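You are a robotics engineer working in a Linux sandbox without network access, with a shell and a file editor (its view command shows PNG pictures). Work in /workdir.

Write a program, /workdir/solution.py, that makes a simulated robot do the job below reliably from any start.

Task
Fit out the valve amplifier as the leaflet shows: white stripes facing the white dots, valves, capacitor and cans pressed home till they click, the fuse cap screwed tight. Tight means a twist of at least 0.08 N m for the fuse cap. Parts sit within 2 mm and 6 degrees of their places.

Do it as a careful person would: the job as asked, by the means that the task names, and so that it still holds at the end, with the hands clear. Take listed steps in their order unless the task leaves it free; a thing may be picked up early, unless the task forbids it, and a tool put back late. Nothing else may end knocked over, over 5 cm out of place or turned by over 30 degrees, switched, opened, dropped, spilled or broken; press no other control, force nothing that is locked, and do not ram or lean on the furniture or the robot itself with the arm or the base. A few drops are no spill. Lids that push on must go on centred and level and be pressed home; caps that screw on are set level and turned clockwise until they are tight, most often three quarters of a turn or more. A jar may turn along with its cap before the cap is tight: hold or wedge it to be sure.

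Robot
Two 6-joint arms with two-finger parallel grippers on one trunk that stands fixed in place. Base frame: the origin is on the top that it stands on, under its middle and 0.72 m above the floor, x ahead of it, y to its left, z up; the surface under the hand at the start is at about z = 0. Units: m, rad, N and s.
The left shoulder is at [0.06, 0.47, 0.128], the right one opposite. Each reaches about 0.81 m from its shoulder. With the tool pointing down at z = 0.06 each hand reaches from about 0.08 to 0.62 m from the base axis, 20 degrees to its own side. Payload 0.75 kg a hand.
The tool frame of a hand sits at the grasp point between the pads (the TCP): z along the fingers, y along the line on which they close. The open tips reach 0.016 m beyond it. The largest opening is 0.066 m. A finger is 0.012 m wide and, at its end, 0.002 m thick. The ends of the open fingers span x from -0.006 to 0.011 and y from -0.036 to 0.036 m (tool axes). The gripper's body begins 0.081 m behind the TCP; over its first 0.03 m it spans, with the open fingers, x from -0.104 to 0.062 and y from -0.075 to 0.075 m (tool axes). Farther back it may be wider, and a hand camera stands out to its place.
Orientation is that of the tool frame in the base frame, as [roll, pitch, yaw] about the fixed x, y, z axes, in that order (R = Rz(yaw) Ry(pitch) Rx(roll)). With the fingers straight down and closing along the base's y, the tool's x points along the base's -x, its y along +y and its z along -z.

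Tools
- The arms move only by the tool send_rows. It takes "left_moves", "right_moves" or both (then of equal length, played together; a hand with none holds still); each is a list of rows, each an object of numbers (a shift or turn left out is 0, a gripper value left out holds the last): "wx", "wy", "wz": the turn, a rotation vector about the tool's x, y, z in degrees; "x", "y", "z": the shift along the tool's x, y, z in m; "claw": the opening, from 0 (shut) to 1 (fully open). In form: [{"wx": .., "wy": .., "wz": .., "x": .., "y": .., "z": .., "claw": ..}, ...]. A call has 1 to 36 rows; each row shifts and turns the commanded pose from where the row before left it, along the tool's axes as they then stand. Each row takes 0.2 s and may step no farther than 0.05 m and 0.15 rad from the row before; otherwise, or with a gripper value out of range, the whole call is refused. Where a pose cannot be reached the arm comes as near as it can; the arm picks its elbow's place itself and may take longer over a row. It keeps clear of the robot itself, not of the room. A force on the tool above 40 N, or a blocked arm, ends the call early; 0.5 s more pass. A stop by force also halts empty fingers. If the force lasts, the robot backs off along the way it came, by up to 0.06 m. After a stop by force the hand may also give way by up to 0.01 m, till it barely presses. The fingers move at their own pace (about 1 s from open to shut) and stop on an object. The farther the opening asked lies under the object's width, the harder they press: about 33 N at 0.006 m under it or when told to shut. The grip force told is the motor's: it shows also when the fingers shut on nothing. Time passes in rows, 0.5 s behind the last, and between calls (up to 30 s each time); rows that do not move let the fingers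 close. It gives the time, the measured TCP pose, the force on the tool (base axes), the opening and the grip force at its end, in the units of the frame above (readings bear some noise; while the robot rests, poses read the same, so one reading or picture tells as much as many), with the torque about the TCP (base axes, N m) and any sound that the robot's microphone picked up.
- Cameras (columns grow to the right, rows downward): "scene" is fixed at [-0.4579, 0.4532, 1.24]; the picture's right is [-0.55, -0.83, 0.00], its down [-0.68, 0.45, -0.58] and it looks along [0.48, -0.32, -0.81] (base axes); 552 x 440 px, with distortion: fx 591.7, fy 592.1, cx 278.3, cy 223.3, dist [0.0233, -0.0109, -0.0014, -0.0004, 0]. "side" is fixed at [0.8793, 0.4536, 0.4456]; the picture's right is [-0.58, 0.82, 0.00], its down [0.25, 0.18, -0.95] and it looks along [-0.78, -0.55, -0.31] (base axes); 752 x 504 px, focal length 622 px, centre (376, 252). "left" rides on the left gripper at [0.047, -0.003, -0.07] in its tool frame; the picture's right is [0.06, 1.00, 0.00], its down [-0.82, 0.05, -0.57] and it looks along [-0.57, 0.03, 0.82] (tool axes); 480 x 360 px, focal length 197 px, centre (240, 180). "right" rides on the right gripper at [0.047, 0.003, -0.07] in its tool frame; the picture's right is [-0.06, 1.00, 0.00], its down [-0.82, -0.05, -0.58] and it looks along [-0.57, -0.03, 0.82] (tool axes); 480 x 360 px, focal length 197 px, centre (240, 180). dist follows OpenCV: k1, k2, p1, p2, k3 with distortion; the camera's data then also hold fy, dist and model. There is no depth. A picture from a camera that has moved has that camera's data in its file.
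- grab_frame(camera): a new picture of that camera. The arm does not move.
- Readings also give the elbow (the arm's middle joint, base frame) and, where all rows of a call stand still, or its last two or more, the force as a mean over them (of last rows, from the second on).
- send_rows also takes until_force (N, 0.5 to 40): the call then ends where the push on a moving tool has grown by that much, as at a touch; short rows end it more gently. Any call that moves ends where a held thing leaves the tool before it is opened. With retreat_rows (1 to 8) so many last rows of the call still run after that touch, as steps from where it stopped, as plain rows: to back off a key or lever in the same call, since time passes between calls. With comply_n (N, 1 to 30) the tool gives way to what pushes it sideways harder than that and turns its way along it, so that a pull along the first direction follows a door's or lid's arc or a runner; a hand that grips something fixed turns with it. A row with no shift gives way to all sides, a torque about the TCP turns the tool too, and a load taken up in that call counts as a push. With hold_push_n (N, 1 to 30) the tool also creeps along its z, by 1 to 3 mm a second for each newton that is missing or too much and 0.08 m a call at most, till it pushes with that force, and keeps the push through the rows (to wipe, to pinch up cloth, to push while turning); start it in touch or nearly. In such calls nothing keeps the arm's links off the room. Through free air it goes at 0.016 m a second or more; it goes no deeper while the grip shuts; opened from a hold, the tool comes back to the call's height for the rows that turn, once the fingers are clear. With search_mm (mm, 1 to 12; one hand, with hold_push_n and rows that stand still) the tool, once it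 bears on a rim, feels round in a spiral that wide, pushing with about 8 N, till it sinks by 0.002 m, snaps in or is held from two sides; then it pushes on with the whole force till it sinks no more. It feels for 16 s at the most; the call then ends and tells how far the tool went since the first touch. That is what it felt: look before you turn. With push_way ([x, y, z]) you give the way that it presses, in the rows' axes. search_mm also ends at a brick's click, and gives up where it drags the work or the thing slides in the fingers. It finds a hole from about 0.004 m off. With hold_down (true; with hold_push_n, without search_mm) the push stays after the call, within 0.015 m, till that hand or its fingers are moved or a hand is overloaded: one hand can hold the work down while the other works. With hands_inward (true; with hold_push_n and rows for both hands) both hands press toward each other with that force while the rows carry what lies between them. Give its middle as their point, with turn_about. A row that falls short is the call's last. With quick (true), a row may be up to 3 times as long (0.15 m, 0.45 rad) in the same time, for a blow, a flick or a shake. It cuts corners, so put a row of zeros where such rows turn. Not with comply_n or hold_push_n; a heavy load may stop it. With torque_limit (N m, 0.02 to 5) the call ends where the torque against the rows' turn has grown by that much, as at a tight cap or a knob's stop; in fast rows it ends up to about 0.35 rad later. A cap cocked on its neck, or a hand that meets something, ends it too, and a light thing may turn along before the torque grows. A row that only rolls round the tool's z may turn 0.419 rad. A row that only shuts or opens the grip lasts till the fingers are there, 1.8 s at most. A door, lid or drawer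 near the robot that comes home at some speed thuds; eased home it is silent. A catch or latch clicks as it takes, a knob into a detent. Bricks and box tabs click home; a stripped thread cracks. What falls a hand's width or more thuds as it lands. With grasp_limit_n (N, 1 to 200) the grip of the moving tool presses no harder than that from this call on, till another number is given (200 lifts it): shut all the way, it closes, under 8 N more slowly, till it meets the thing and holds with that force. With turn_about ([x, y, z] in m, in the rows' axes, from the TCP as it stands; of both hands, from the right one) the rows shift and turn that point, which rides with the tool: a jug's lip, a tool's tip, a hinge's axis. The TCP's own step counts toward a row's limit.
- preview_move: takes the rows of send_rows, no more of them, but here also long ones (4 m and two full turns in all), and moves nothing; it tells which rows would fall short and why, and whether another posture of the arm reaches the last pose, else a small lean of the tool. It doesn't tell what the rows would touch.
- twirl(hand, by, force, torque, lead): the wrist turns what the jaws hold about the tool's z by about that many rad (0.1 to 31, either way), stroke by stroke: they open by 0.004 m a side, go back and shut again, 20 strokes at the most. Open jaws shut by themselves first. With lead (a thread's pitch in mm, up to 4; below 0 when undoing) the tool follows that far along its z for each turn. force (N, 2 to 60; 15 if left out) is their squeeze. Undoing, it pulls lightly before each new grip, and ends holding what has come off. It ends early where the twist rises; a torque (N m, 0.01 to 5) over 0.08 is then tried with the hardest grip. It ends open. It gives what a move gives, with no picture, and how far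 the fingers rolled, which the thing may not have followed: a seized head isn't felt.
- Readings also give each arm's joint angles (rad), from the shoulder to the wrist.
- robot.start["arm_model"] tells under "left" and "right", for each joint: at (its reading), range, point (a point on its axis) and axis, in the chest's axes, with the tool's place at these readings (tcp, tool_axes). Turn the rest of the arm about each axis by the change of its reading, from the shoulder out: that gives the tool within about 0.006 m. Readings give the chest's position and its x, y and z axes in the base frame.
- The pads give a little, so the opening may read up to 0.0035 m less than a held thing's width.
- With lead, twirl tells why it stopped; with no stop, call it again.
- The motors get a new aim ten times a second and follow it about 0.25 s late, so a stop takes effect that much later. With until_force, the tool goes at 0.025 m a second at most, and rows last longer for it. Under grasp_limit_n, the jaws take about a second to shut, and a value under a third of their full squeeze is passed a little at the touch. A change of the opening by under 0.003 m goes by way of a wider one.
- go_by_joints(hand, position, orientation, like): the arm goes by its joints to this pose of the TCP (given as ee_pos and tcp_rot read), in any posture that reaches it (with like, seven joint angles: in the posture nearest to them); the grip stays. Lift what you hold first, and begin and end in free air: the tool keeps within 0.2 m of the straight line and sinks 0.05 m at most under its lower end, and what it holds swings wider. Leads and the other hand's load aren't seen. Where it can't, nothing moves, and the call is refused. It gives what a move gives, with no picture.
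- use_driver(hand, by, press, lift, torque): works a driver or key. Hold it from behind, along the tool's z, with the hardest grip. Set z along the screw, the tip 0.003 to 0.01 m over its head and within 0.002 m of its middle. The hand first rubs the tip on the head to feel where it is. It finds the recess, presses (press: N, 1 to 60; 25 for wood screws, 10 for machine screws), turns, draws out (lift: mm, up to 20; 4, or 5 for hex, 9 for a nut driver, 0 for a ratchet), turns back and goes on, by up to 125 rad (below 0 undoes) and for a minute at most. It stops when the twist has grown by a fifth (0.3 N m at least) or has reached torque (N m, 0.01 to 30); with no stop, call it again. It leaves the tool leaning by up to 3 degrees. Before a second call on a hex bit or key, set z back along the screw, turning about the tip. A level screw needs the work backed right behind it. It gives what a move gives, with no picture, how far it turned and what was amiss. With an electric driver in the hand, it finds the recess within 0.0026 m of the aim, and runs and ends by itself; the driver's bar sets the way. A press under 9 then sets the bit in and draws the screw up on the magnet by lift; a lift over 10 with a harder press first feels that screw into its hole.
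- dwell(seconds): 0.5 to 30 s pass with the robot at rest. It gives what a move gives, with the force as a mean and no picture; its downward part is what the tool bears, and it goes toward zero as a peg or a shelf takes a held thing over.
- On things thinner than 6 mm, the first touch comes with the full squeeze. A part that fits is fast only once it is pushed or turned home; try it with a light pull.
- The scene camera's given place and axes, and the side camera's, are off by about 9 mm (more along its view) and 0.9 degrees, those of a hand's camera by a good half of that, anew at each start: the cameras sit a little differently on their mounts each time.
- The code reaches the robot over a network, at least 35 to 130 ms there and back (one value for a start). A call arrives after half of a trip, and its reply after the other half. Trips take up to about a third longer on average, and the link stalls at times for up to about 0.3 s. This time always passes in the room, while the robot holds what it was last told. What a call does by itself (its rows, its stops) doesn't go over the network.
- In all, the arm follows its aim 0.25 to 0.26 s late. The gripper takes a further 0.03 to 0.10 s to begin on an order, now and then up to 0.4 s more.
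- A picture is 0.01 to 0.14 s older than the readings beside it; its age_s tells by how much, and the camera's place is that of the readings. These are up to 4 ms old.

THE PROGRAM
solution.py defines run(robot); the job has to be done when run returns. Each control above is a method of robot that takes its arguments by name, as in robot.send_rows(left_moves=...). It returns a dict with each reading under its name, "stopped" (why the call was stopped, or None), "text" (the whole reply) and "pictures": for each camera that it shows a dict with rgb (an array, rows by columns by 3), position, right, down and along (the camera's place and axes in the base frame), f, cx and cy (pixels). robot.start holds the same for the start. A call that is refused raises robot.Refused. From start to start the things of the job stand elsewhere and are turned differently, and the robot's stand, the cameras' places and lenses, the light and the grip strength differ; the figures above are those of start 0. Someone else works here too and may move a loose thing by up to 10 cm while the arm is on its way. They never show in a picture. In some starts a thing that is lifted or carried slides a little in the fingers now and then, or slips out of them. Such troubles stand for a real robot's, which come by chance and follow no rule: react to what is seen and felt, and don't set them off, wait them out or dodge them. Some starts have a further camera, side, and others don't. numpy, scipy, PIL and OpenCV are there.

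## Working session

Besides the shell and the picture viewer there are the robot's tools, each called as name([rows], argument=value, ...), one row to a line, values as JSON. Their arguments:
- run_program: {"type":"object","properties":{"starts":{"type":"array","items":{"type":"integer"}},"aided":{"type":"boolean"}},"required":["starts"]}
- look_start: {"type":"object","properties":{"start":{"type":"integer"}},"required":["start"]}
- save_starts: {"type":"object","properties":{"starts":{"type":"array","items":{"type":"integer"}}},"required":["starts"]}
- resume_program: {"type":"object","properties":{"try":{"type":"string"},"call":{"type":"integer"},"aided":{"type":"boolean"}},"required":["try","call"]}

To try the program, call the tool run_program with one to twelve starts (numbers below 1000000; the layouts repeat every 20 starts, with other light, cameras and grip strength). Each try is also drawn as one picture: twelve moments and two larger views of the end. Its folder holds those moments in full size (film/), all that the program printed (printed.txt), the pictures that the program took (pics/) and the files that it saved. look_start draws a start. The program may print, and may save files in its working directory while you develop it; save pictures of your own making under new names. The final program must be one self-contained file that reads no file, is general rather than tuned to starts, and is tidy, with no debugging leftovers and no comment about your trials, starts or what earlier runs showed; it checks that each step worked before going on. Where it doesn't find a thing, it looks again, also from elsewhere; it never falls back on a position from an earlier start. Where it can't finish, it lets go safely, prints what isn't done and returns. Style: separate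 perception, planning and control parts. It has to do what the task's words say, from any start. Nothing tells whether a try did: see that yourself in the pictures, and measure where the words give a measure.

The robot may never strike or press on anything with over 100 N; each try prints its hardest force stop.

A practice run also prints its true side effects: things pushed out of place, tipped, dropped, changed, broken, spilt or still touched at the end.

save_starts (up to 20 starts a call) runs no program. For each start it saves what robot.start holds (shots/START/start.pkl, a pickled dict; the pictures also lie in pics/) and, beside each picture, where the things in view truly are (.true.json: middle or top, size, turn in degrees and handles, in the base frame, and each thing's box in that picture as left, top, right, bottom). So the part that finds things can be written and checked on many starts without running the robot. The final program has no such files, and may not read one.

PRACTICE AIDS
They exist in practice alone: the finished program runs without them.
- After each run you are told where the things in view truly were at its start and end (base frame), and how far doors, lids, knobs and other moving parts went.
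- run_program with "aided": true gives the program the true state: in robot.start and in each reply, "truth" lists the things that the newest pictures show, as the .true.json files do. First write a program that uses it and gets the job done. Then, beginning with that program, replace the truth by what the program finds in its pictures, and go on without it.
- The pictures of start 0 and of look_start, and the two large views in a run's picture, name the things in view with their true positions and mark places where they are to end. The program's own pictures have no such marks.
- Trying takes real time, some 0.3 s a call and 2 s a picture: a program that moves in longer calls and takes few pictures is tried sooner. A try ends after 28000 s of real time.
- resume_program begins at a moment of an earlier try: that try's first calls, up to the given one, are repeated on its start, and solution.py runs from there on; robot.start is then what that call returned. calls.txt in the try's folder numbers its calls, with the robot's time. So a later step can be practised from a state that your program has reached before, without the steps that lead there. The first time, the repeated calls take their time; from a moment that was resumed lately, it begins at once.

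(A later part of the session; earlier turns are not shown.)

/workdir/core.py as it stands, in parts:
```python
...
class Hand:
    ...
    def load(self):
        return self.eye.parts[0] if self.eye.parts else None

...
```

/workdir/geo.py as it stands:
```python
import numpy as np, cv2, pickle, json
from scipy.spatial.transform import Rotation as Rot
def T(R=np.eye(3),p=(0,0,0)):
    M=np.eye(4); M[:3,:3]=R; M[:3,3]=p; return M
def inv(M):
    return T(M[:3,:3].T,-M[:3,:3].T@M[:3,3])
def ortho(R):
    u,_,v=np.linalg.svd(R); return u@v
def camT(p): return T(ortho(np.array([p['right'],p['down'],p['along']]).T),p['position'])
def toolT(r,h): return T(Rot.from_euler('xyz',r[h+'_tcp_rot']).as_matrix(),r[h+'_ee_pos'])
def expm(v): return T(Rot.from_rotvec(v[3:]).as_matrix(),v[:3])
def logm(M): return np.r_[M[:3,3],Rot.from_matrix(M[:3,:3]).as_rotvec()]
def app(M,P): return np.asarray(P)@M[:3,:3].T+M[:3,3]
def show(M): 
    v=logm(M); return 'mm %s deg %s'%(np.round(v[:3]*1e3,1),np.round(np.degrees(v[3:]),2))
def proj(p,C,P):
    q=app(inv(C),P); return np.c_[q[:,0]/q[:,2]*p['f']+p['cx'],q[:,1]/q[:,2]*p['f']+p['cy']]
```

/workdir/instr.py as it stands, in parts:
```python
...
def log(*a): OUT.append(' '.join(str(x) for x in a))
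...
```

run_program(starts=[100040,200061,300082,400103,500124,600145,700166,800187,900208,110229,210250,310271])

```text
start 100040: the program ran to its end; ended at 822 s after 543 calls; force stops 0; side effects: none; picture: runs/029_start100040/film.png
truly, at the start (base frame, m): amplifier chassis middle [0.189, -0.002, 0.058], turned -98.0 degrees; ceramic fuse middle [0.142, 0.24, 0.025], turned -90.0 degrees; rectifier valve middle [0.278, 0.32, 0.059], turned -50.0 degrees; output valve middle [0.278, 0.24, 0.056], turned -145.0 degrees; output valve middle [0.21, 0.32, 0.056], turned -65.0 degrees; smoothing capacitor middle [0.21, 0.24, 0.038], turned -90.0 degrees; fuse cap middle [0.142, 0.32, 0.022], turned -90.0 degrees; preamp valve middle [0.147, -0.245, 0.037], turned -87.0 degrees; preamp valve middle [0.212, -0.241, 0.037], turned -87.0 degrees; preamp valve middle [0.278, -0.238, 0.037], turned -87.0 degrees; screening can middle [0.15, -0.313, 0.041], turned -87.0 degrees; screening can middle [0.216, -0.309, 0.041], turned -87.0 degrees; screening can middle [0.282, -0.306, 0.041], turned -87.0 degrees; amplifier leaflet middle [0.453, -0.352, 0.133], turned -86.0 degrees; large valve board middle [0.21, 0.28, 0.012], turned -90.0 degrees; small valve board middle [0.214, -0.275, 0.009], turned -87.0 degrees
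truly, at the end (base frame, m): amplifier chassis middle [0.189, -0.002, 0.058], turned -98.0 degrees; ceramic fuse middle [0.169, 0.128, 0.072], turned -99.0 degrees; rectifier valve middle [0.236, 0.048, 0.106], turned -98.0 degrees; output valve middle [0.228, -0.008, 0.103], turned -98.0 degrees; output valve middle [0.22, -0.063, 0.103], turned -98.0 degrees; smoothing capacitor middle [0.16, 0.067, 0.085], turned -98.0 degrees; fuse cap middle [0.169, 0.128, 0.08], turned -97.0 degrees; preamp valve middle [0.143, -0.052, 0.086], turned -98.0 degrees; preamp valve middle [0.135, -0.107, 0.086], turned -98.0 degrees; screening can middle [0.151, 0.004, 0.088], turned -99.0 degrees; screening can middle [0.143, -0.052, 0.088], turned -98.0 degrees; screening can middle [0.135, -0.107, 0.088], turned -98.0 degrees; small valve board middle [0.212, -0.278, 0.009], turned -86.0 degrees; large valve board middle [0.208, 0.282, 0.012], turned -89.0 degrees; amplifier leaflet middle [0.453, -0.352, 0.133], turned -86.0 degrees
The amplifier is fitted out.

start 200061: the program ran to its end; ended at 889 s after 556 calls; force stops 0; side effects: none; picture: runs/029_start200061/film.png
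truly, at the start (base frame, m): amplifier chassis middle [0.193, 0.006, 0.058], turned -81.0 degrees; ceramic fuse middle [0.186, 0.253, 0.025], turned -93.0 degrees; rectifier valve middle [0.325, 0.326, 0.059], turned -53.0 degrees; output valve middle [0.321, 0.246, 0.056], turned -148.0 degrees; output valve middle [0.258, 0.33, 0.056], turned -68.0 degrees; smoothing capacitor middle [0.254, 0.25, 0.038], turned -93.0 degrees; fuse cap middle [0.19, 0.333, 0.022], turned -93.0 degrees; preamp valve middle [0.196, -0.24, 0.037], turned -93.0 degrees; preamp valve middle [0.262, -0.244, 0.037], turned -93.0 degrees; preamp valve middle [0.328, -0.247, 0.037], turned -93.0 degrees; screening can middle [0.192, -0.308, 0.041], turned -93.0 degrees; screening can middle [0.258, -0.312, 0.041], turned -93.0 degrees; screening can middle [0.324, -0.315, 0.041], turned -93.0 degrees; small valve board middle [0.26, -0.278, 0.009], turned -93.0 degrees; large valve board middle [0.256, 0.29, 0.012], turned -93.0 degrees; amplifier leaflet middle [0.499, -0.418, 0.133], turned -85.0 degrees
truly, at the end (base frame, m): amplifier chassis middle [0.193, 0.006, 0.058], turned -81.0 degrees; ceramic fuse middle [0.136, 0.125, 0.072], turned -80.0 degrees; rectifier valve middle [0.224, 0.068, 0.106], turned -81.0 degrees; output valve middle [0.233, 0.012, 0.103], turned -81.0 degrees; output valve middle [0.242, -0.043, 0.103], turned -81.0 degrees; smoothing capacitor middle [0.146, 0.063, 0.086], turned -81.0 degrees; fuse cap middle [0.137, 0.125, 0.08], turned -78.0 degrees; preamp valve middle [0.156, 0.0, 0.086], turned -65.0 degrees; preamp valve middle [0.164, -0.055, 0.086], turned -81.0 degrees; preamp valve middle [0.173, -0.11, 0.086], turned -81.0 degrees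; screening can middle [0.156, 0.0, 0.088], turned -86.0 degrees; screening can middle [0.164, -0.055, 0.088], turned -81.0 degrees; screening can middle [0.173, -0.11, 0.088], turned -81.0 degrees; small valve board middle [0.258, -0.281, 0.009], turned -92.0 degrees; large valve board middle [0.252, 0.292, 0.012], turned -92.0 degrees; amplifier leaflet middle [0.499, -0.418, 0.133], turned -85.0 degrees
Setback: stopped in row 5 (left hand): the held thing left the tool; the commanded pose is now the measured one.
The amplifier is fitted out.

start 300082: the program ran to its end; ended at 389 s after 135 calls; force stops 0; side effects: none; picture: runs/029_start300082/film.png
truly, at the start (base frame, m): amplifier chassis middle [0.242, -0.094, 0.058], turned -96.0 degrees; ceramic fuse middle [0.183, 0.137, 0.025], turned -90.0 degrees; rectifier valve middle [0.32, 0.216, 0.059], turned -50.0 degrees; output valve middle [0.319, 0.136, 0.056], turned -145.0 degrees; output valve middle [0.252, 0.216, 0.056], turned -65.0 degrees; smoothing capacitor middle [0.251, 0.136, 0.038], turned -90.0 degrees; fuse cap middle [0.184, 0.217, 0.022], turned -90.0 degrees; preamp valve middle [0.196, -0.343, 0.037], turned -86.0 degrees; preamp valve middle [0.261, -0.338, 0.037], turned -86.0 degrees; preamp valve middle [0.327, -0.333, 0.037], turned -86.0 degrees; screening can middle [0.201, -0.411, 0.041], turned -86.0 degrees; screening can middle [0.266, -0.406, 0.041], turned -86.0 degrees; screening can middle [0.332, -0.401, 0.041], turned -86.0 degrees; amplifier leaflet middle [0.509, -0.442, 0.133], turned -85.0 degrees; large valve board middle [0.251, 0.176, 0.012], turned -90.0 degrees; small valve board middle [0.264, -0.372, 0.009], turned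 -86.0 degrees
truly, at the end (base frame, m): amplifier chassis middle [0.242, -0.094, 0.058], turned -96.0 degrees; ceramic fuse middle [0.183, 0.137, 0.025], turned -90.0 degrees; rectifier valve middle [0.297, 0.285, 0.02], turned 49.0 degrees; output valve middle [0.319, 0.136, 0.056], turned -145.0 degrees; output valve middle [0.251, 0.216, 0.056], turned -65.0 degrees; smoothing capacitor middle [0.251, 0.136, 0.038], turned -90.0 degrees; fuse cap middle [0.184, 0.217, 0.022], turned -90.0 degrees; preamp valve middle [0.196, -0.343, 0.037], turned -86.0 degrees; preamp valve middle [0.261, -0.338, 0.037], turned -86.0 degrees; preamp valve middle [0.327, -0.333, 0.037], turned -86.0 degrees; screening can middle [0.201, -0.411, 0.041], turned -86.0 degrees; screening can middle [0.266, -0.406, 0.041], turned -86.0 degrees; screening can middle [0.332, -0.401, 0.041], turned -86.0 degrees; small valve board middle [0.264, -0.372, 0.009], turned -86.0 degrees; large valve board middle [0.251, 0.176, 0.012], turned -90.0 degrees; amplifier leaflet middle [0.509, -0.442, 0.133], turned -85.0 degrees
Setback: stopped in row 8 (left hand): the held thing left the tool; the commanded pose is now the measured one.
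Setback: the rectifier can't be found.
Setback: the rectifier isn't where it was.
Setback: the rectifier isn't where it was.
Setback: the rectifier isn't where it was.
Setback: the rectifier isn't where it was.
Setback: the rectifier isn't where it was.
Setback: the rectifier isn't where it was.
Not fitted: rectifier, middle output valve, right output valve, capacitor, fuse, fuse cap, left preamp valve, middle preamp valve, right preamp valve, left can, middle can, right can.

start 400103: the program ran to its end; ended at 821 s after 535 calls; force stops 0; side effects: none; picture: runs/029_start400103/film.png
truly, at the start (base frame, m): amplifier chassis middle [0.172, -0.006, 0.058], turned -81.0 degrees; ceramic fuse middle [0.177, 0.256, 0.025], turned -94.0 degrees; rectifier valve middle [0.319, 0.325, 0.059], turned -54.0 degrees; output valve middle [0.313, 0.245, 0.056], turned -149.0 degrees; output valve middle [0.251, 0.33, 0.056], turned -69.0 degrees; smoothing capacitor middle [0.245, 0.25, 0.038], turned -94.0 degrees; fuse cap middle [0.183, 0.335, 0.022], turned -94.0 degrees; preamp valve middle [0.194, -0.236, 0.037], turned -90.0 degrees; preamp valve middle [0.26, -0.236, 0.037], turned -90.0 degrees; preamp valve middle [0.326, -0.236, 0.037], turned -90.0 degrees; screening can middle [0.194, -0.304, 0.041], turned -90.0 degrees; screening can middle [0.26, -0.304, 0.041], turned -90.0 degrees; screening can middle [0.326, -0.304, 0.041], turned -90.0 degrees; large valve board middle [0.248, 0.29, 0.012], turned -94.0 degrees; small valve board middle [0.26, -0.27, 0.009], turned -90.0 degrees
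truly, at the end (base frame, m): amplifier chassis middle [0.172, -0.006, 0.058], turned -81.0 degrees; ceramic fuse middle [0.115, 0.113, 0.072], turned -81.0 degrees; rectifier valve middle [0.203, 0.056, 0.106], turned -82.0 degrees; output valve middle [0.212, 0.0, 0.103], turned -82.0 degrees; output valve middle [0.22, -0.055, 0.103], turned -81.0 degrees; smoothing capacitor middle [0.125, 0.052, 0.085], turned -81.0 degrees; fuse cap middle [0.115, 0.113, 0.08], turned -79.0 degrees; preamp valve middle [0.135, -0.012, 0.086], turned -81.0 degrees; preamp valve middle [0.143, -0.067, 0.086], turned -81.0 degrees; preamp valve middle [0.152, -0.122, 0.086], turned -80.0 degrees; screening can middle [0.135, -0.012, 0.088], turned -81.0 degrees; screening can middle [0.143, -0.067, 0.088], turned -81.0 degrees; screening can middle [0.152, -0.122, 0.088], turned -80.0 degrees; small valve board middle [0.259, -0.272, 0.009], turned -90.0 degrees; large valve board middle [0.245, 0.292, 0.012], turned -94.0 degrees; amplifier leaflet middle [0.504, -0.467, 0.133], turned -94.0 degrees
The amplifier is fitted out.

start 500124: the program ran to its end; ended at 933 s after 620 calls; force stops 0; side effects: none; picture: runs/029_start500124/film.png
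truly, at the start (base frame, m): amplifier chassis middle [0.241, -0.053, 0.058], turned -101.0 degrees; ceramic fuse middle [0.246, 0.207, 0.025], turned -95.0 degrees; rectifier valve middle [0.388, 0.274, 0.059], turned -55.0 degrees; output valve middle [0.381, 0.194, 0.056], turned -150.0 degrees; output valve middle [0.321, 0.28, 0.056], turned -70.0 degrees; smoothing capacitor middle [0.313, 0.201, 0.038], turned -95.0 degrees; fuse cap middle [0.253, 0.286, 0.022], turned -95.0 degrees; preamp valve middle [0.252, -0.284, 0.037], turned -91.0 degrees; preamp valve middle [0.318, -0.285, 0.037], turned -91.0 degrees; preamp valve middle [0.384, -0.286, 0.037], turned -91.0 degrees; screening can middle [0.251, -0.352, 0.041], turned -91.0 degrees; screening can middle [0.317, -0.353, 0.041], turned -91.0 degrees; screening can middle [0.383, -0.354, 0.041], turned -91.0 degrees; large valve board middle [0.317, 0.24, 0.012], turned -95.0 degrees; small valve board middle [0.318, -0.319, 0.009], turned -91.0 degrees; amplifier leaflet middle [0.569, -0.421, 0.133], turned -95.0 degrees
truly, at the end (base frame, m): amplifier chassis middle [0.241, -0.053, 0.058], turned -101.0 degrees; ceramic fuse middle [0.227, 0.078, 0.072], turned -75.0 degrees; rectifier valve middle [0.291, -0.006, 0.106], turned -101.0 degrees; output valve middle [0.28, -0.061, 0.103], turned -102.0 degrees; output valve middle [0.269, -0.116, 0.103], turned -102.0 degrees; smoothing capacitor middle [0.216, 0.017, 0.085], turned -101.0 degrees; fuse cap middle [0.228, 0.078, 0.08], turned -98.0 degrees; preamp valve middle [0.203, -0.046, 0.086], turned -83.0 degrees; preamp valve middle [0.182, -0.156, 0.086], turned -101.0 degrees; screening can middle [0.203, -0.046, 0.088], turned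 -101.0 degrees; screening can middle [0.193, -0.101, 0.088], turned -101.0 degrees; screening can middle [0.182, -0.156, 0.088], turned -101.0 degrees; small valve board middle [0.315, -0.322, 0.009], turned -90.0 degrees; large valve board middle [0.314, 0.243, 0.012], turned -95.0 degrees; amplifier leaflet middle [0.569, -0.421, 0.133], turned -95.0 degrees
The amplifier is fitted out.

start 600145: the program ran to its end; ended at 936 s after 599 calls; force stops 0; side effects: none; picture: runs/029_start600145/film.png
truly, at the start (base frame, m): amplifier chassis middle [0.238, -0.092, 0.058], turned -92.0 degrees; ceramic fuse middle [0.192, 0.14, 0.025], turned -90.0 degrees; rectifier valve middle [0.328, 0.22, 0.059], turned -50.0 degrees; output valve middle [0.328, 0.14, 0.056], turned -145.0 degrees; output valve middle [0.26, 0.22, 0.056], turned -65.0 degrees; smoothing capacitor middle [0.26, 0.14, 0.038], turned -90.0 degrees; fuse cap middle [0.192, 0.22, 0.022], turned -90.0 degrees; preamp valve middle [0.21, -0.343, 0.037], turned -100.0 degrees; preamp valve middle [0.275, -0.354, 0.037], turned -100.0 degrees; preamp valve middle [0.34, -0.365, 0.037], turned -100.0 degrees; screening can middle [0.199, -0.41, 0.041], turned -100.0 degrees; screening can middle [0.264, -0.421, 0.041], turned -100.0 degrees; screening can middle [0.329, -0.432, 0.041], turned -100.0 degrees; large valve board middle [0.26, 0.18, 0.012], turned -90.0 degrees; small valve board middle [0.27, -0.387, 0.009], turned -100.0 degrees; amplifier leaflet middle [0.519, -0.45, 0.133], turned -87.0 degrees
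truly, at the end (base frame, m): amplifier chassis middle [0.238, -0.092, 0.058], turned -92.0 degrees; ceramic fuse middle [0.204, 0.035, 0.072], turned -92.0 degrees; rectifier valve middle [0.279, -0.037, 0.106], turned -91.0 degrees; output valve middle [0.278, -0.093, 0.103], turned -92.0 degrees; output valve middle [0.276, -0.149, 0.103], turned -92.0 degrees; smoothing capacitor middle [0.202, -0.027, 0.085], turned -91.0 degrees; fuse cap middle [0.204, 0.035, 0.08], turned -89.0 degrees; preamp valve middle [0.2, -0.091, 0.086], turned -91.0 degrees; preamp valve middle [0.198, -0.147, 0.086], turned -91.0 degrees; preamp valve middle [0.197, -0.203, 0.086], turned -91.0 degrees; screening can middle [0.2, -0.091, 0.088], turned -92.0 degrees; screening can middle [0.198, -0.147, 0.088], turned -91.0 degrees; screening can middle [0.197, -0.203, 0.088], turned -91.0 degrees; small valve board middle [0.266, -0.39, 0.009], turned -98.0 degrees; large valve board middle [0.258, 0.182, 0.012], turned -89.0 degrees; amplifier leaflet middle [0.519, -0.45, 0.133], turned -87.0 degrees
The amplifier is fitted out.

start 700166: the program ran to its end; ended at 838 s after 537 calls; force stops 0; side effects: none; picture: runs/029_start700166/film.png
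truly, at the start (base frame, m): amplifier chassis middle [0.256, 0.002, 0.058], turned -81.0 degrees; ceramic fuse middle [0.181, 0.242, 0.025], turned -87.0 degrees; rectifier valve middle [0.312, 0.329, 0.059], turned -47.0 degrees; output valve middle [0.317, 0.249, 0.056], turned -142.0 degrees; output valve middle [0.244, 0.325, 0.056], turned -62.0 degrees; smoothing capacitor middle [0.249, 0.246, 0.038], turned -87.0 degrees; fuse cap middle [0.176, 0.322, 0.022], turned -87.0 degrees; preamp valve middle [0.194, -0.236, 0.037], turned -90.0 degrees; preamp valve middle [0.26, -0.236, 0.037], turned -90.0 degrees; preamp valve middle [0.326, -0.236, 0.037], turned -90.0 degrees; screening can middle [0.194, -0.304, 0.041], turned -90.0 degrees; screening can middle [0.26, -0.304, 0.041], turned -90.0 degrees; screening can middle [0.326, -0.304, 0.041], turned -90.0 degrees; large valve board middle [0.247, 0.285, 0.012], turned -87.0 degrees; small valve board middle [0.26, -0.27, 0.009], turned -90.0 degrees
truly, at the end (base frame, m): amplifier chassis middle [0.256, 0.002, 0.058], turned -81.0 degrees; rectifier valve middle [0.287, 0.063, 0.106], turned -82.0 degrees; output valve middle [0.295, 0.008, 0.103], turned -81.0 degrees; output valve middle [0.304, -0.048, 0.103], turned -82.0 degrees; smoothing capacitor middle [0.209, 0.059, 0.085], turned -81.0 degrees; fuse cap middle [0.199, 0.121, 0.08], turned -82.0 degrees; preamp valve middle [0.218, -0.004, 0.086], turned -81.0 degrees; preamp valve middle [0.226, -0.059, 0.086], turned -82.0 degrees; preamp valve middle [0.235, -0.115, 0.086], turned -81.0 degrees; screening can middle [0.218, -0.004, 0.088], turned -81.0 degrees; screening can middle [0.226, -0.059, 0.088], turned -82.0 degrees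; screening can middle [0.235, -0.115, 0.088], turned -81.0 degrees; large valve board middle [0.244, 0.287, 0.012], turned -87.0 degrees; small valve board middle [0.258, -0.272, 0.009], turned -89.0 degrees; amplifier leaflet middle [0.487, -0.461, 0.133], turned -88.0 degrees
The amplifier is fitted out.

start 800187: the program ran to its end; ended at 874 s after 555 calls; force stops 0; side effects: none; picture: runs/029_start800187/film.png
truly, at the start (base frame, m): amplifier chassis middle [0.176, -0.003, 0.058], turned -82.0 degrees; ceramic fuse middle [0.193, 0.242, 0.025], turned -92.0 degrees; rectifier valve middle [0.333, 0.316, 0.059], turned -52.0 degrees; output valve middle [0.329, 0.236, 0.056], turned -147.0 degrees; output valve middle [0.265, 0.319, 0.056], turned -67.0 degrees; smoothing capacitor middle [0.261, 0.239, 0.038], turned -92.0 degrees; fuse cap middle [0.197, 0.322, 0.022], turned -92.0 degrees; preamp valve middle [0.205, -0.24, 0.037], turned -91.0 degrees; preamp valve middle [0.271, -0.241, 0.037], turned -91.0 degrees; preamp valve middle [0.337, -0.243, 0.037], turned -91.0 degrees; screening can middle [0.203, -0.308, 0.041], turned -91.0 degrees; screening can middle [0.269, -0.309, 0.041], turned -91.0 degrees; screening can middle [0.335, -0.31, 0.041], turned -91.0 degrees; large valve board middle [0.263, 0.279, 0.012], turned -92.0 degrees; small valve board middle [0.27, -0.275, 0.009], turned -91.0 degrees; amplifier leaflet middle [0.53, -0.437, 0.133], turned -89.0 degrees
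truly, at the end (base frame, m): amplifier chassis middle [0.176, -0.003, 0.058], turned -82.0 degrees; ceramic fuse middle [0.121, 0.116, 0.072], turned -82.0 degrees; rectifier valve middle [0.208, 0.058, 0.106], turned -82.0 degrees; output valve middle [0.216, 0.002, 0.103], turned -82.0 degrees; output valve middle [0.224, -0.053, 0.103], turned -82.0 degrees; smoothing capacitor middle [0.13, 0.054, 0.085], turned -82.0 degrees; fuse cap middle [0.121, 0.116, 0.08], turned -54.0 degrees; preamp valve middle [0.139, -0.009, 0.086], turned -82.0 degrees; preamp valve middle [0.146, -0.064, 0.086], turned -82.0 degrees; preamp valve middle [0.154, -0.12, 0.086], turned -82.0 degrees; screening can middle [0.139, -0.009, 0.088], turned -82.0 degrees; screening can middle [0.146, -0.064, 0.088], turned -82.0 degrees; screening can middle [0.154, -0.12, 0.088], turned -82.0 degrees; large valve board middle [0.26, 0.282, 0.012], turned -91.0 degrees; small valve board middle [0.268, -0.278, 0.009], turned -90.0 degrees; amplifier leaflet middle [0.53, -0.437, 0.133], turned -89.0 degrees
Setback: the fuse cap isn't where it was.
Setback: the fuse cap isn't in the fingers.
The amplifier is fitted out.

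start 900208: the program ran to its end; ended at 889 s after 555 calls; force stops 0; side effects: none; picture: runs/029_start900208/film.png
truly, at the start (base frame, m): amplifier chassis middle [0.193, 0.007, 0.058], turned -100.0 degrees; ceramic fuse middle [0.188, 0.256, 0.025], turned -95.0 degrees; rectifier valve middle [0.33, 0.325, 0.059], turned -55.0 degrees; output valve middle [0.323, 0.245, 0.056], turned -150.0 degrees; output valve middle [0.262, 0.33, 0.056], turned -70.0 degrees; smoothing capacitor middle [0.256, 0.251, 0.038], turned -95.0 degrees; fuse cap middle [0.194, 0.336, 0.022], turned -95.0 degrees; preamp valve middle [0.194, -0.236, 0.037], turned -90.0 degrees; preamp valve middle [0.26, -0.236, 0.037], turned -90.0 degrees; preamp valve middle [0.326, -0.236, 0.037], turned -90.0 degrees; screening can middle [0.194, -0.304, 0.041], turned -90.0 degrees; screening can middle [0.26, -0.304, 0.041], turned -90.0 degrees; screening can middle [0.326, -0.304, 0.041], turned -90.0 degrees; large valve board middle [0.259, 0.29, 0.012], turned -95.0 degrees; small valve board middle [0.26, -0.27, 0.009], turned -90.0 degrees; amplifier leaflet middle [0.483, -0.453, 0.133], turned -89.0 degrees
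truly, at the end (base frame, m): amplifier chassis middle [0.193, 0.007, 0.058], turned -100.0 degrees; ceramic fuse middle [0.176, 0.137, 0.072], turned -100.0 degrees; rectifier valve middle [0.242, 0.056, 0.106], turned -100.0 degrees; output valve middle [0.232, 0.0, 0.103], turned -100.0 degrees; output valve middle [0.223, -0.055, 0.103], turned -100.0 degrees; smoothing capacitor middle [0.166, 0.077, 0.085], turned -100.0 degrees; fuse cap middle [0.177, 0.138, 0.08], turned -99.0 degrees; preamp valve middle [0.155, 0.014, 0.086], turned -100.0 degrees; preamp valve middle [0.146, -0.042, 0.086], turned -100.0 degrees; preamp valve middle [0.136, -0.097, 0.086], turned -100.0 degrees; screening can middle [0.155, 0.014, 0.088], turned -100.0 degrees; screening can middle [0.146, -0.042, 0.088], turned -100.0 degrees; screening can middle [0.136, -0.097, 0.088], turned -99.0 degrees; large valve board middle [0.258, 0.292, 0.012], turned -94.0 degrees; small valve board middle [0.259, -0.272, 0.009], turned -89.0 degrees; amplifier leaflet middle [0.483, -0.453, 0.133], turned -89.0 degrees
The amplifier is fitted out.

start 110229: the program ran to its end; ended at 870 s after 565 calls; force stops 0; side effects: none; picture: runs/029_start110229/film.png
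truly, at the start (base frame, m): amplifier chassis middle [0.19, -0.046, 0.058], turned -85.0 degrees; ceramic fuse middle [0.192, 0.19, 0.025], turned -90.0 degrees; rectifier valve middle [0.328, 0.27, 0.059], turned -50.0 degrees; output valve middle [0.328, 0.19, 0.056], turned -145.0 degrees; output valve middle [0.26, 0.27, 0.056], turned -65.0 degrees; smoothing capacitor middle [0.26, 0.19, 0.038], turned -90.0 degrees; fuse cap middle [0.192, 0.27, 0.022], turned -90.0 degrees; preamp valve middle [0.212, -0.298, 0.037], turned -92.0 degrees; preamp valve middle [0.278, -0.3, 0.037], turned -92.0 degrees; preamp valve middle [0.344, -0.302, 0.037], turned -92.0 degrees; screening can middle [0.21, -0.366, 0.041], turned -92.0 degrees; screening can middle [0.276, -0.368, 0.041], turned -92.0 degrees; screening can middle [0.342, -0.37, 0.041], turned -92.0 degrees; small valve board middle [0.277, -0.334, 0.009], turned -92.0 degrees; large valve board middle [0.26, 0.23, 0.012], turned -90.0 degrees; amplifier leaflet middle [0.514, -0.428, 0.133], turned -92.0 degrees
truly, at the end (base frame, m): amplifier chassis middle [0.19, -0.046, 0.058], turned -85.0 degrees; ceramic fuse middle [0.141, 0.076, 0.072], turned -85.0 degrees; rectifier valve middle [0.225, 0.014, 0.106], turned -85.0 degrees; output valve middle [0.23, -0.042, 0.103], turned -85.0 degrees; output valve middle [0.235, -0.098, 0.103], turned -85.0 degrees; smoothing capacitor middle [0.146, 0.014, 0.085], turned -85.0 degrees; fuse cap middle [0.141, 0.076, 0.08], turned -82.0 degrees; preamp valve middle [0.152, -0.049, 0.086], turned -84.0 degrees; preamp valve middle [0.157, -0.105, 0.086], turned -85.0 degrees; preamp valve middle [0.162, -0.161, 0.086], turned -85.0 degrees; screening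 can middle [0.152, -0.049, 0.088], turned -85.0 degrees; screening can middle [0.157, -0.105, 0.088], turned -84.0 degrees; screening can middle [0.162, -0.161, 0.088], turned -85.0 degrees; small valve board middle [0.275, -0.336, 0.009], turned -91.0 degrees; large valve board middle [0.259, 0.231, 0.012], turned -89.0 degrees; amplifier leaflet middle [0.514, -0.428, 0.133], turned -92.0 degrees
The amplifier is fitted out.

start 210250: the program ran to its end; ended at 931 s after 594 calls; force stops 0; side effects: none; picture: runs/029_start210250/film.png
truly, at the start (base frame, m): amplifier chassis middle [0.234, -0.059, 0.058], turned -95.0 degrees; ceramic fuse middle [0.179, 0.222, 0.025], turned -106.0 degrees; rectifier valve middle [0.332, 0.261, 0.059], turned -66.0 degrees; output valve middle [0.31, 0.184, 0.056], turned -161.0 degrees; output valve middle [0.267, 0.28, 0.056], turned -81.0 degrees; smoothing capacitor middle [0.245, 0.203, 0.038], turned -106.0 degrees; fuse cap middle [0.202, 0.299, 0.022], turned -106.0 degrees; preamp valve middle [0.194, -0.286, 0.037], turned -90.0 degrees; preamp valve middle [0.26, -0.286, 0.037], turned -90.0 degrees; preamp valve middle [0.326, -0.286, 0.037], turned -90.0 degrees; screening can middle [0.194, -0.354, 0.041], turned -90.0 degrees; screening can middle [0.26, -0.354, 0.041], turned -90.0 degrees; screening can middle [0.326, -0.354, 0.041], turned -90.0 degrees; small valve board middle [0.26, -0.32, 0.009], turned -90.0 degrees; large valve board middle [0.256, 0.241, 0.012], turned -106.0 degrees; amplifier leaflet middle [0.501, -0.387, 0.133], turned -92.0 degrees
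truly, at the end (base frame, m): amplifier chassis middle [0.234, -0.06, 0.058], turned -95.0 degrees; rectifier valve middle [0.279, -0.008, 0.106], turned -95.0 degrees; output valve middle [0.274, -0.063, 0.103], turned -95.0 degrees; output valve middle [0.269, -0.119, 0.103], turned -95.0 degrees; smoothing capacitor middle [0.202, 0.008, 0.085], turned -96.0 degrees; fuse cap middle [0.208, 0.069, 0.08], turned -94.0 degrees; preamp valve middle [0.196, -0.056, 0.086], turned -95.0 degrees; preamp valve middle [0.191, -0.112, 0.086], turned -95.0 degrees; preamp valve middle [0.186, -0.167, 0.086], turned -95.0 degrees; screening can middle [0.196, -0.056, 0.088], turned -95.0 degrees; screening can middle [0.191, -0.112, 0.088], turned -95.0 degrees; screening can middle [0.186, -0.167, 0.088], turned -95.0 degrees; small valve board middle [0.258, -0.323, 0.009], turned -89.0 degrees; large valve board middle [0.255, 0.243, 0.012], turned -106.0 degrees; amplifier leaflet middle [0.501, -0.387, 0.133], turned -92.0 degrees
The amplifier is fitted out.

start 310271: the program ran to its end; ended at 846 s after 536 calls; force stops 0; side effects: none; picture: runs/029_start310271/film.png
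truly, at the start (base frame, m): amplifier chassis middle [0.256, -0.002, 0.058], turned -85.0 degrees; ceramic fuse middle [0.189, 0.254, 0.025], turned -94.0 degrees; rectifier valve middle [0.331, 0.324, 0.059], turned -54.0 degrees; output valve middle [0.325, 0.244, 0.056], turned -149.0 degrees; output valve middle [0.263, 0.329, 0.056], turned -69.0 degrees; smoothing capacitor middle [0.257, 0.249, 0.038], turned -94.0 degrees; fuse cap middle [0.195, 0.334, 0.022], turned -94.0 degrees; preamp valve middle [0.204, -0.244, 0.037], turned -99.0 degrees; preamp valve middle [0.269, -0.255, 0.037], turned -99.0 degrees; preamp valve middle [0.334, -0.266, 0.037], turned -99.0 degrees; screening can middle [0.193, -0.311, 0.041], turned -99.0 degrees; screening can middle [0.258, -0.322, 0.041], turned -99.0 degrees; screening can middle [0.323, -0.333, 0.041], turned -99.0 degrees; large valve board middle [0.26, 0.289, 0.012], turned -94.0 degrees; small valve board middle [0.263, -0.288, 0.009], turned -99.0 degrees; amplifier leaflet middle [0.499, -0.456, 0.133], turned -92.0 degrees
truly, at the end (base frame, m): amplifier chassis middle [0.256, -0.002, 0.058], turned -85.0 degrees; rectifier valve middle [0.291, 0.058, 0.106], turned -86.0 degrees; output valve middle [0.296, 0.002, 0.103], turned -85.0 degrees; output valve middle [0.301, -0.054, 0.103], turned -85.0 degrees; smoothing capacitor middle [0.213, 0.059, 0.085], turned -84.0 degrees; fuse cap middle [0.207, 0.12, 0.08], turned -82.0 degrees; preamp valve middle [0.218, -0.005, 0.086], turned -85.0 degrees; preamp valve middle [0.223, -0.061, 0.086], turned -85.0 degrees; preamp valve middle [0.228, -0.117, 0.086], turned -85.0 degrees; screening can middle [0.218, -0.005, 0.088], turned -85.0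 degrees; screening can middle [0.223, -0.061, 0.088], turned -95.0 degrees; screening can middle [0.228, -0.117, 0.088], turned -84.0 degrees; small valve board middle [0.261, -0.291, 0.009], turned -99.0 degrees; large valve board middle [0.258, 0.29, 0.012], turned -94.0 degrees; amplifier leaflet middle [0.499, -0.456, 0.133], turned -92.0 degrees
The amplifier is fitted out.
```

```bash
cd /workdir; grep -v "step\|foot" runs/029_start300082/log.txt | sed -n 12,45p | cut -c1-210; echo; grep -B8 -A14 TROUBLE runs/029_start200061/log.txt | cut -c1-210; echo; grep -B5 -A9 TROUBLE runs/029_start800187/log.txt | cut -c1-170
```

```text
  [8] t50 chassis 0.44/880 mm [0.5 1.7 2.7] deg [-0.5 -1.1 -1.1]
  [8] t50 chassis 0.25/588 mm [  9.8   3.7 -13.2] deg [ 0.8 -1.8  0.9]
  [8] t50 chassis 0.24/899 mm [-1.2 -1.5 -1.7] deg [-1.4  0.4  0.2]
  [9] t61 large board 0.71/617 mm [-1.  -0.7  0.5] deg [ 0.5  0.  -0.8]
  [9] t61 large board 0.30/579 mm [-1.9 -0.4  0.4] deg [ 0.3  0.2 -0.5]
  [9] t61 large board 0.70/617 mm [-16.4  11.4   0.5] deg [ 0.4  0.1 14.1]
  [9] t61 large board 0.21/727 mm [1.  2.1 3. ] deg [ 0.6  1.1 -1.2]
== t61 left pick rectifier
  [10] t74 large board 0.78/419 mm [-0.3 -0.6  0. ] deg [-0.   0.2 -0. ]
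      rectifier stands 0.75/100 mm [ 0.   0.2 -0. ] deg [0. 0. 0.]
      stripe 38.7 (0.29)
  [11] t80 large board 0.70/269 mm [0.4 0.3 0.3] deg [-0.3 -0.3  0. ]
      rectifier stands 0.58/99 mm [-0.1  0.1  0. ] deg [ 0.  0. -0.]
      rectifier held 0.69/99 mm [-0.3 -0.5  0.4] deg [ 0.1  0.1 -0. ]
      rectifier held 0.68/99 mm [-0.3 -0.6 12.7] deg [0.  0.1 0. ]
      stripe 1.9 (0.66)
== t93 left carry waiting rectifier
   ! t96 left stopped in row 8 (left hand): the held thing left the tool heard: thud F [5.0, -6.4, 2.1] Tz 0.0 w 0.0 p [0.2828, 0.1628, 0.1968]
TROUBLE t96 stopped in row 8 (left hand): the held thing left the tool; the commanded pose is now the measured one
== t96 left recover None
== t98 left search rectifier
  [13] t101 large board 0.64/708 mm [-0.7  0.6  0.4] deg [ 0.4  0.6 -0.1]
      rectifier stands 0.60/65 mm [-1.6  0.5 -0. ] deg [ 0. -0. -0.]
      rectifier stands 0.53/66 mm [ 1.   0.9 -0. ] deg [-0. -0.  0.]
      rectifier stands 0.54/66 mm [13.3 10.9 -0. ] deg [-0.  0. -0.]
      rectifier stands 0.41/106 mm [-2.3  0.9 -0. ] deg [-0.  0. -0.]
      rectifier stands 0.39/89 mm [-5.1  8.  -0. ] deg [-0.  0. -0.]
      rectifier stands 0.55/59 mm [-2.   0.4  0. ] deg [-0. -0. -0.]
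      rectifier stands 0.38/102 mm [-3.6 -2.   0. ] deg [ 0.  0. -0.]
      rectifier stands 0.42/83 mm [ 6.4 -3.6  0. ] deg [-0.  0. -0.]
      rectifier stands 0.27/97 mm [ 1.2  0.6 -0. ] deg [-0.  0. -0.]
      rectifier stands 0.54/31 mm [ 1.1 -7.   0. ] deg [0. 0. 0.]
      rectifier stands 0.55/67 mm [ 3.3  5.  -0. ] deg [-0. -0. -0.]
      rectifier stands 0.39/89 mm [-2.8  0.5 -0. ] deg [-0.  0.  0.]

  [9] t59 large board 0.32/581 mm [ 1.1 -1.2 -0.2] deg [-1.  -0.  -0.2]
== t59 left pick rectifier
  [10] t70 large board 0.77/440 mm [-0.3  1.2  1.3] deg [-0.6 -0.6  0. ]
      rectifier stands 0.77/101 mm [ 0.1  0.1 -0. ] deg [ 0. -0. -0.]
      stripe 39.5 (0.33)
  [11] t76 large board 0.69/289 mm [ 0.4 -1.2  1.1] deg [-0.7 -0.4 -0.3]
      rectifier stands 0.61/101 mm [-0. -0.  0.] deg [ 0.  0. -0.]
   ! t89 left stopped in row 5 (left hand): the held thing left the tool heard: None F [2.3, -1.3, 1.6] Tz -0.02 w 0.1 p [0.3288, 0.3283, 0.1319]
TROUBLE t89 stopped in row 5 (left hand): the held thing left the tool; the commanded pose is now the measured one
== t89 left recover None
== t93 left search rectifier
  [12] t96 large board 0.69/686 mm [-2.8  0.9 -1.3] deg [0.4 0.8 0.8]
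      rectifier stands 0.55/58 mm [-0.8  0.5 -0. ] deg [ 0. -0. -0.]
      rectifier stands 0.68/92 mm [-0.4 -0.6 -0. ] deg [ 0. -0. -0.]
      rectifier stands 0.53/93 mm [-1.5  1.  -0. ] deg [-0. -0. -0.]
      rectifier stands 0.54/62 mm [-0.4  0.9  0. ] deg [ 0.  0. -0.]
      rectifier stands 0.58/21 mm [-2.8 -1.5 -0. ] deg [ 0. -0. -0.]
      rectifier stands 0.26/104 mm [ 1.2  3.6 -0. ] deg [ 0.  0. -0.]
      rectifier stands 0.68/89 mm [21.9 -8.  -0. ] deg [ 0.  0. -0.]
      rectifier stands 0.55/60 mm [  9.1 -11.9   0. ] deg [ 0.  0. -0.]
      rectifier stands 0.00/0 mm [ 0.  0. -0.] deg [ 0.  0. -0.]
      rectifier stands 0.00/0 mm [ 0.  0. -0.] deg [ 0.  0. -0.]
      rectifier stands 0.68/92 mm [ 2.1  4.4 -0. ] deg [ 0. -0. -0.]

  [46] t359 chassis 0.69/410 mm [ 0.3 -0.5 -0.4] deg [-0.2  0.  -0.1]
      fuse stands 0.71/24 mm [ 0.2 -0.9 -0. ] deg [ 0. -0.  0.]
== t359 left pick fuse cap
  [47] t366 large board 0.79/429 mm [ 3.3 -0.8  0.4] deg [-0.  -1.3 -0.5]
      fuse cap stands 0.15/51 mm [ 1.1 -0.4 -0. ] deg [ 0.  0. -0.]
TROUBLE t366 the fuse cap isn't where it was
== t366 left recover None
== t370 left search fuse cap
  [48] t373 large board 0.89/479 mm [5.6 1.8 2.7] deg [ 0.3 -0.8 -0.9]
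      fuse cap stands 0.86/52 mm [-0.5 -0.2  0. ] deg [ 0. -0.  0.]
      fuse cap stands 0.95/33 mm [-1.7 -1.4 -0. ] deg [ 0. -0.  0.]
      fuse cap stands 0.71/45 mm [ 0.2 -0.9 -0. ] deg [ 0. -0.  0.]
      fuse cap stands 0.58/37 mm [ 0.2  0.3 -0. ] deg [ 0. -0.  0.]
      fuse cap stands 0.79/52 mm [-24.9 -12.9  -0. ] deg [ 0. -0.  0.]
      fuse cap stands 0.27/53 mm [-1.1 -2.3  0. ] deg [0. 0. 0.]
--
  [61] t493 chassis 0.72/307 mm [-0.1 -0.   0.4] deg [ 0.  -0.1 -0. ]
  [62] t508 chassis 0.71/291 mm [ 0.2 -0.4 -0. ] deg [-0.  -0.1  0. ]
  [63] t522 chassis 0.70/286 mm [-0.2  0.4 -0.4] deg [0.  0.1 0.1]
   ! t534 left stopped in row 11 (left hand): the torque grew by the amount asked heard: None F [0.6, -2.2, 2.6] Tz -0.12 w 23.6 p [0.1185, 0.118, 0.0978]
  [64] t536 chassis 0.68/254 mm [ 0.1 -0.3  0.2] deg [-0.1 -0.   0. ]
TROUBLE t548 the fuse cap isn't in the fingers
== t548 left recover None
== t552 left refasten fuse cap
  [65] t556 chassis 0.74/340 mm [-0.1 -1.3 -0.2] deg [-0.1  0.1 -0.4]
  [66] t560 chassis 0.68/287 mm [-0.2  1.3  0. ] deg [ 0.1 -0.1  0.3]
== t564 left screw fuse cap
   ! t565 left stopped in row 3 (left hand): the torque grew by the amount asked heard: None F [1.8, -2.5, 3.6] Tz -0.11 w 23.6 p [0.1195, 0.1169, 0.1003]
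  [67] t568 chassis 0.69/274 mm [ 0.2 -0.   0.3] deg [-0.  -0.1  0. ]
   ! t574 left stopped in row 5 (left hand): the torque grew by the amount asked heard: None F [0.6, -2.3, 3.3] Tz -0.15 w 23.4 p [0.119, 0.1156, 0.1]
== t574 left let_go fuse cap
```

```bash
cd /workdir && python3 lv.py 029_start300082 11 12 13 14 15 16 -c 3 -s 0.9
```

```text
(no output)
```

View /workdir/v/a.png

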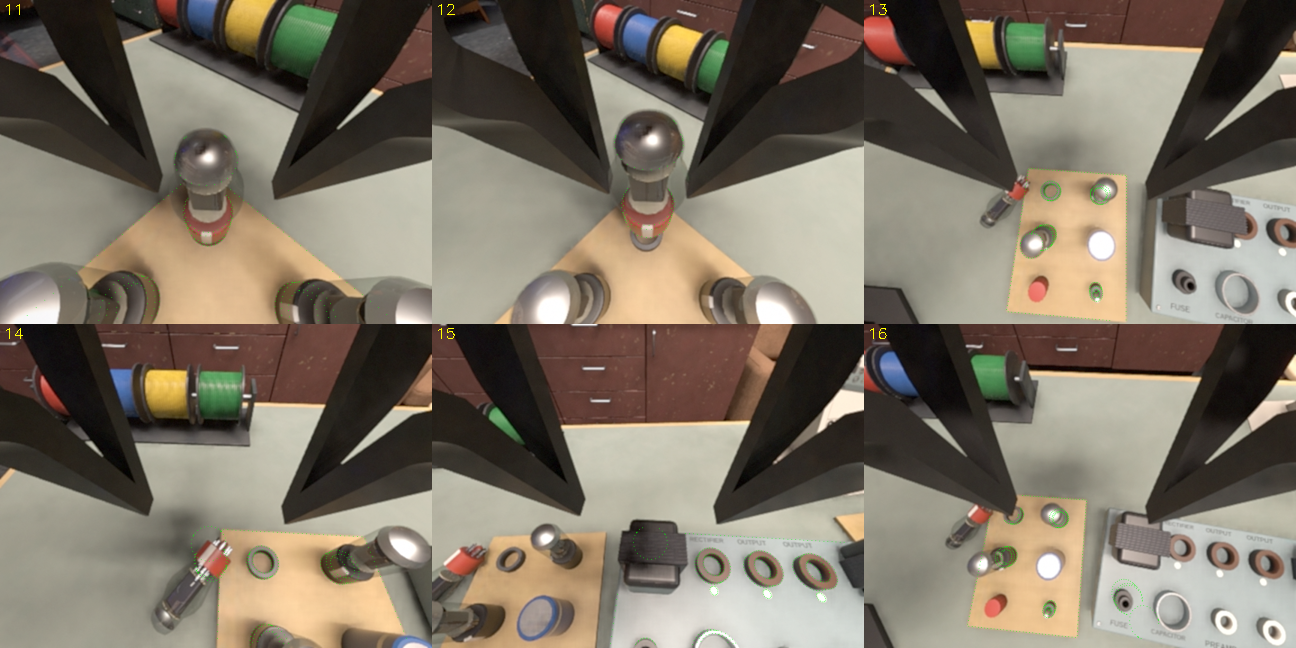

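```bash
cd /workdir && python3 - <<'EOF'
import pickle,numpy as np
np.set_printoptions(suppress=True,precision=3)
start,LOG=pickle.load(open('runs/029_start800187/log.pkl','rb'))
m=start['arm_model']['left']
for k,v in m.items(): print(k,np.array(v).tolist())
print([ (k,start[k]) for k in start if 'joint' in k])
for k in 63,64,65: print(k,LOG[k]['r']['clock'],LOG[k]['r']['left_gripper_width'],LOG[k]['r']['left_ee_pos'],LOG[k]['r']['left_joint angles'])
EOF
awk '$2>532 && $2<553' runs/029_start800187/calls.txt | cut -c1-150; cat kin.py | head -40
```

```text
at [0.8779, 0.11764, 0.0, 1.36816, -0.00035, 1.67045, 0.87266]
range [[-3.05433, 3.05433], [-1.81514, 1.22173], [0.0, 0.0], [0.03491, 3.10669], [-3.05433, 3.05433], [-1.8326, 2.19911], [-3.05433, 3.05433]]
point [[0.06, 0.47, -0.048], [0.06, 0.47, 0.0], [0.06, 0.47, 0.0], [0.1203, 0.3974, 0.291], [0.2476, 0.2441, 0.3079], [0.3112, 0.1674, 0.3164], [0.3103, 0.1687, 0.2117]]
axis [[0.0, 0.0, -1.0], [0.7694, 0.6388, 0.0], [0.0, 0.0, 0.0], [0.7694, 0.6388, 0.0], [-0.6365, 0.7666, -0.0849], [0.7693, 0.6388, 0.0004], [0.0091, -0.0116, 0.9999]]
slides [False, False, False, False, False, False, False]
tcp [0.3095, 0.1698, 0.1167]
tool_axes [[-1.0, 0.0042, 0.0084], [0.0043, 0.9999, 0.0116], [-0.0083, 0.0116, -0.9999]]
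[('left_joint angles', [0.878, 0.117, 0.0, 1.368, 0.0, 1.67, 0.873]), ('right_joint angles', [0.895, 0.237, 0.0, 1.203, 0.002, 1.716, 0.89])]
63 522.5 0.0368 [0.1186, 0.1185, 0.0991] [1.388, 0.08, 0.0, 1.915, 0.035, 1.15, 2.815]
64 536.4 0.0373 [0.1184, 0.1181, 0.098] [1.389, 0.096, 0.0, 1.899, 0.033, 1.169, 2.826]
65 555.5 0.0436 [0.1214, 0.115, 0.1535] [1.384, 0.03, 0.0, 1.787, 0.03, 1.321, 2.826]
327 533.7 s send_rows
328 534.6 s send_rows
329 536.4 s send_rows
330 536.5 s grab_frame
331 539.8 s send_rows
332 540.8 s send_rows
333 541.8 s send_rows
334 542.9 s send_rows
335 543.7 s send_rows
336 547.8 s send_rows
337 549.6 s send_rows
338 552.1 s send_rows
from geo import *
J6=[0,1,3,4,5,6]
class Chain:
    def __init__(s,start,h):
        m=start['arm_model'][h]; o=np.array(start['chest position'])
        s.q0=np.array(m['at'])[J6]; s.pt=np.array(m['point'])[J6]+o; s.ax=np.array(m['axis'])[J6]; s.ax/=np.linalg.norm(s.ax,axis=1)[:,None]
        s.M=T(ortho(np.array(m['tool_axes']).T),np.array(m['tcp'])+o)
    def fk(s,q,jac=False):
        G=np.eye(4); ax=[];pt=[]
        for a,p,d in zip(s.ax,s.pt,q-s.q0):
            ax.append(G[:3,:3]@a); pt.append(app(G,p)); R=cv2.Rodrigues(a*d)[0]; G=G@T(R,p-R@p)
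        X=G@s.M
        if not jac: return X
        ax=np.array(ax); return X,np.vstack([np.cross(ax,X[:3,3]-np.array(pt)).T,ax.T])
    def ik(s,X,q):
        q=np.array(q,float)
        for _ in range(20):
            Y,J=s.fk(q,True); e=np.r_[X[:3,3]-Y[:3,3],Rot.from_matrix(X[:3,:3]@Y[:3,:3].T).as_rotvec()]
            d=np.linalg.solve(J.T@J+1e-8*np.eye(6),J.T@e); q+=d*min(1,0.5/(abs(d).max()+1e-12))
            if abs(e).max()<1e-7: break
        return q
```

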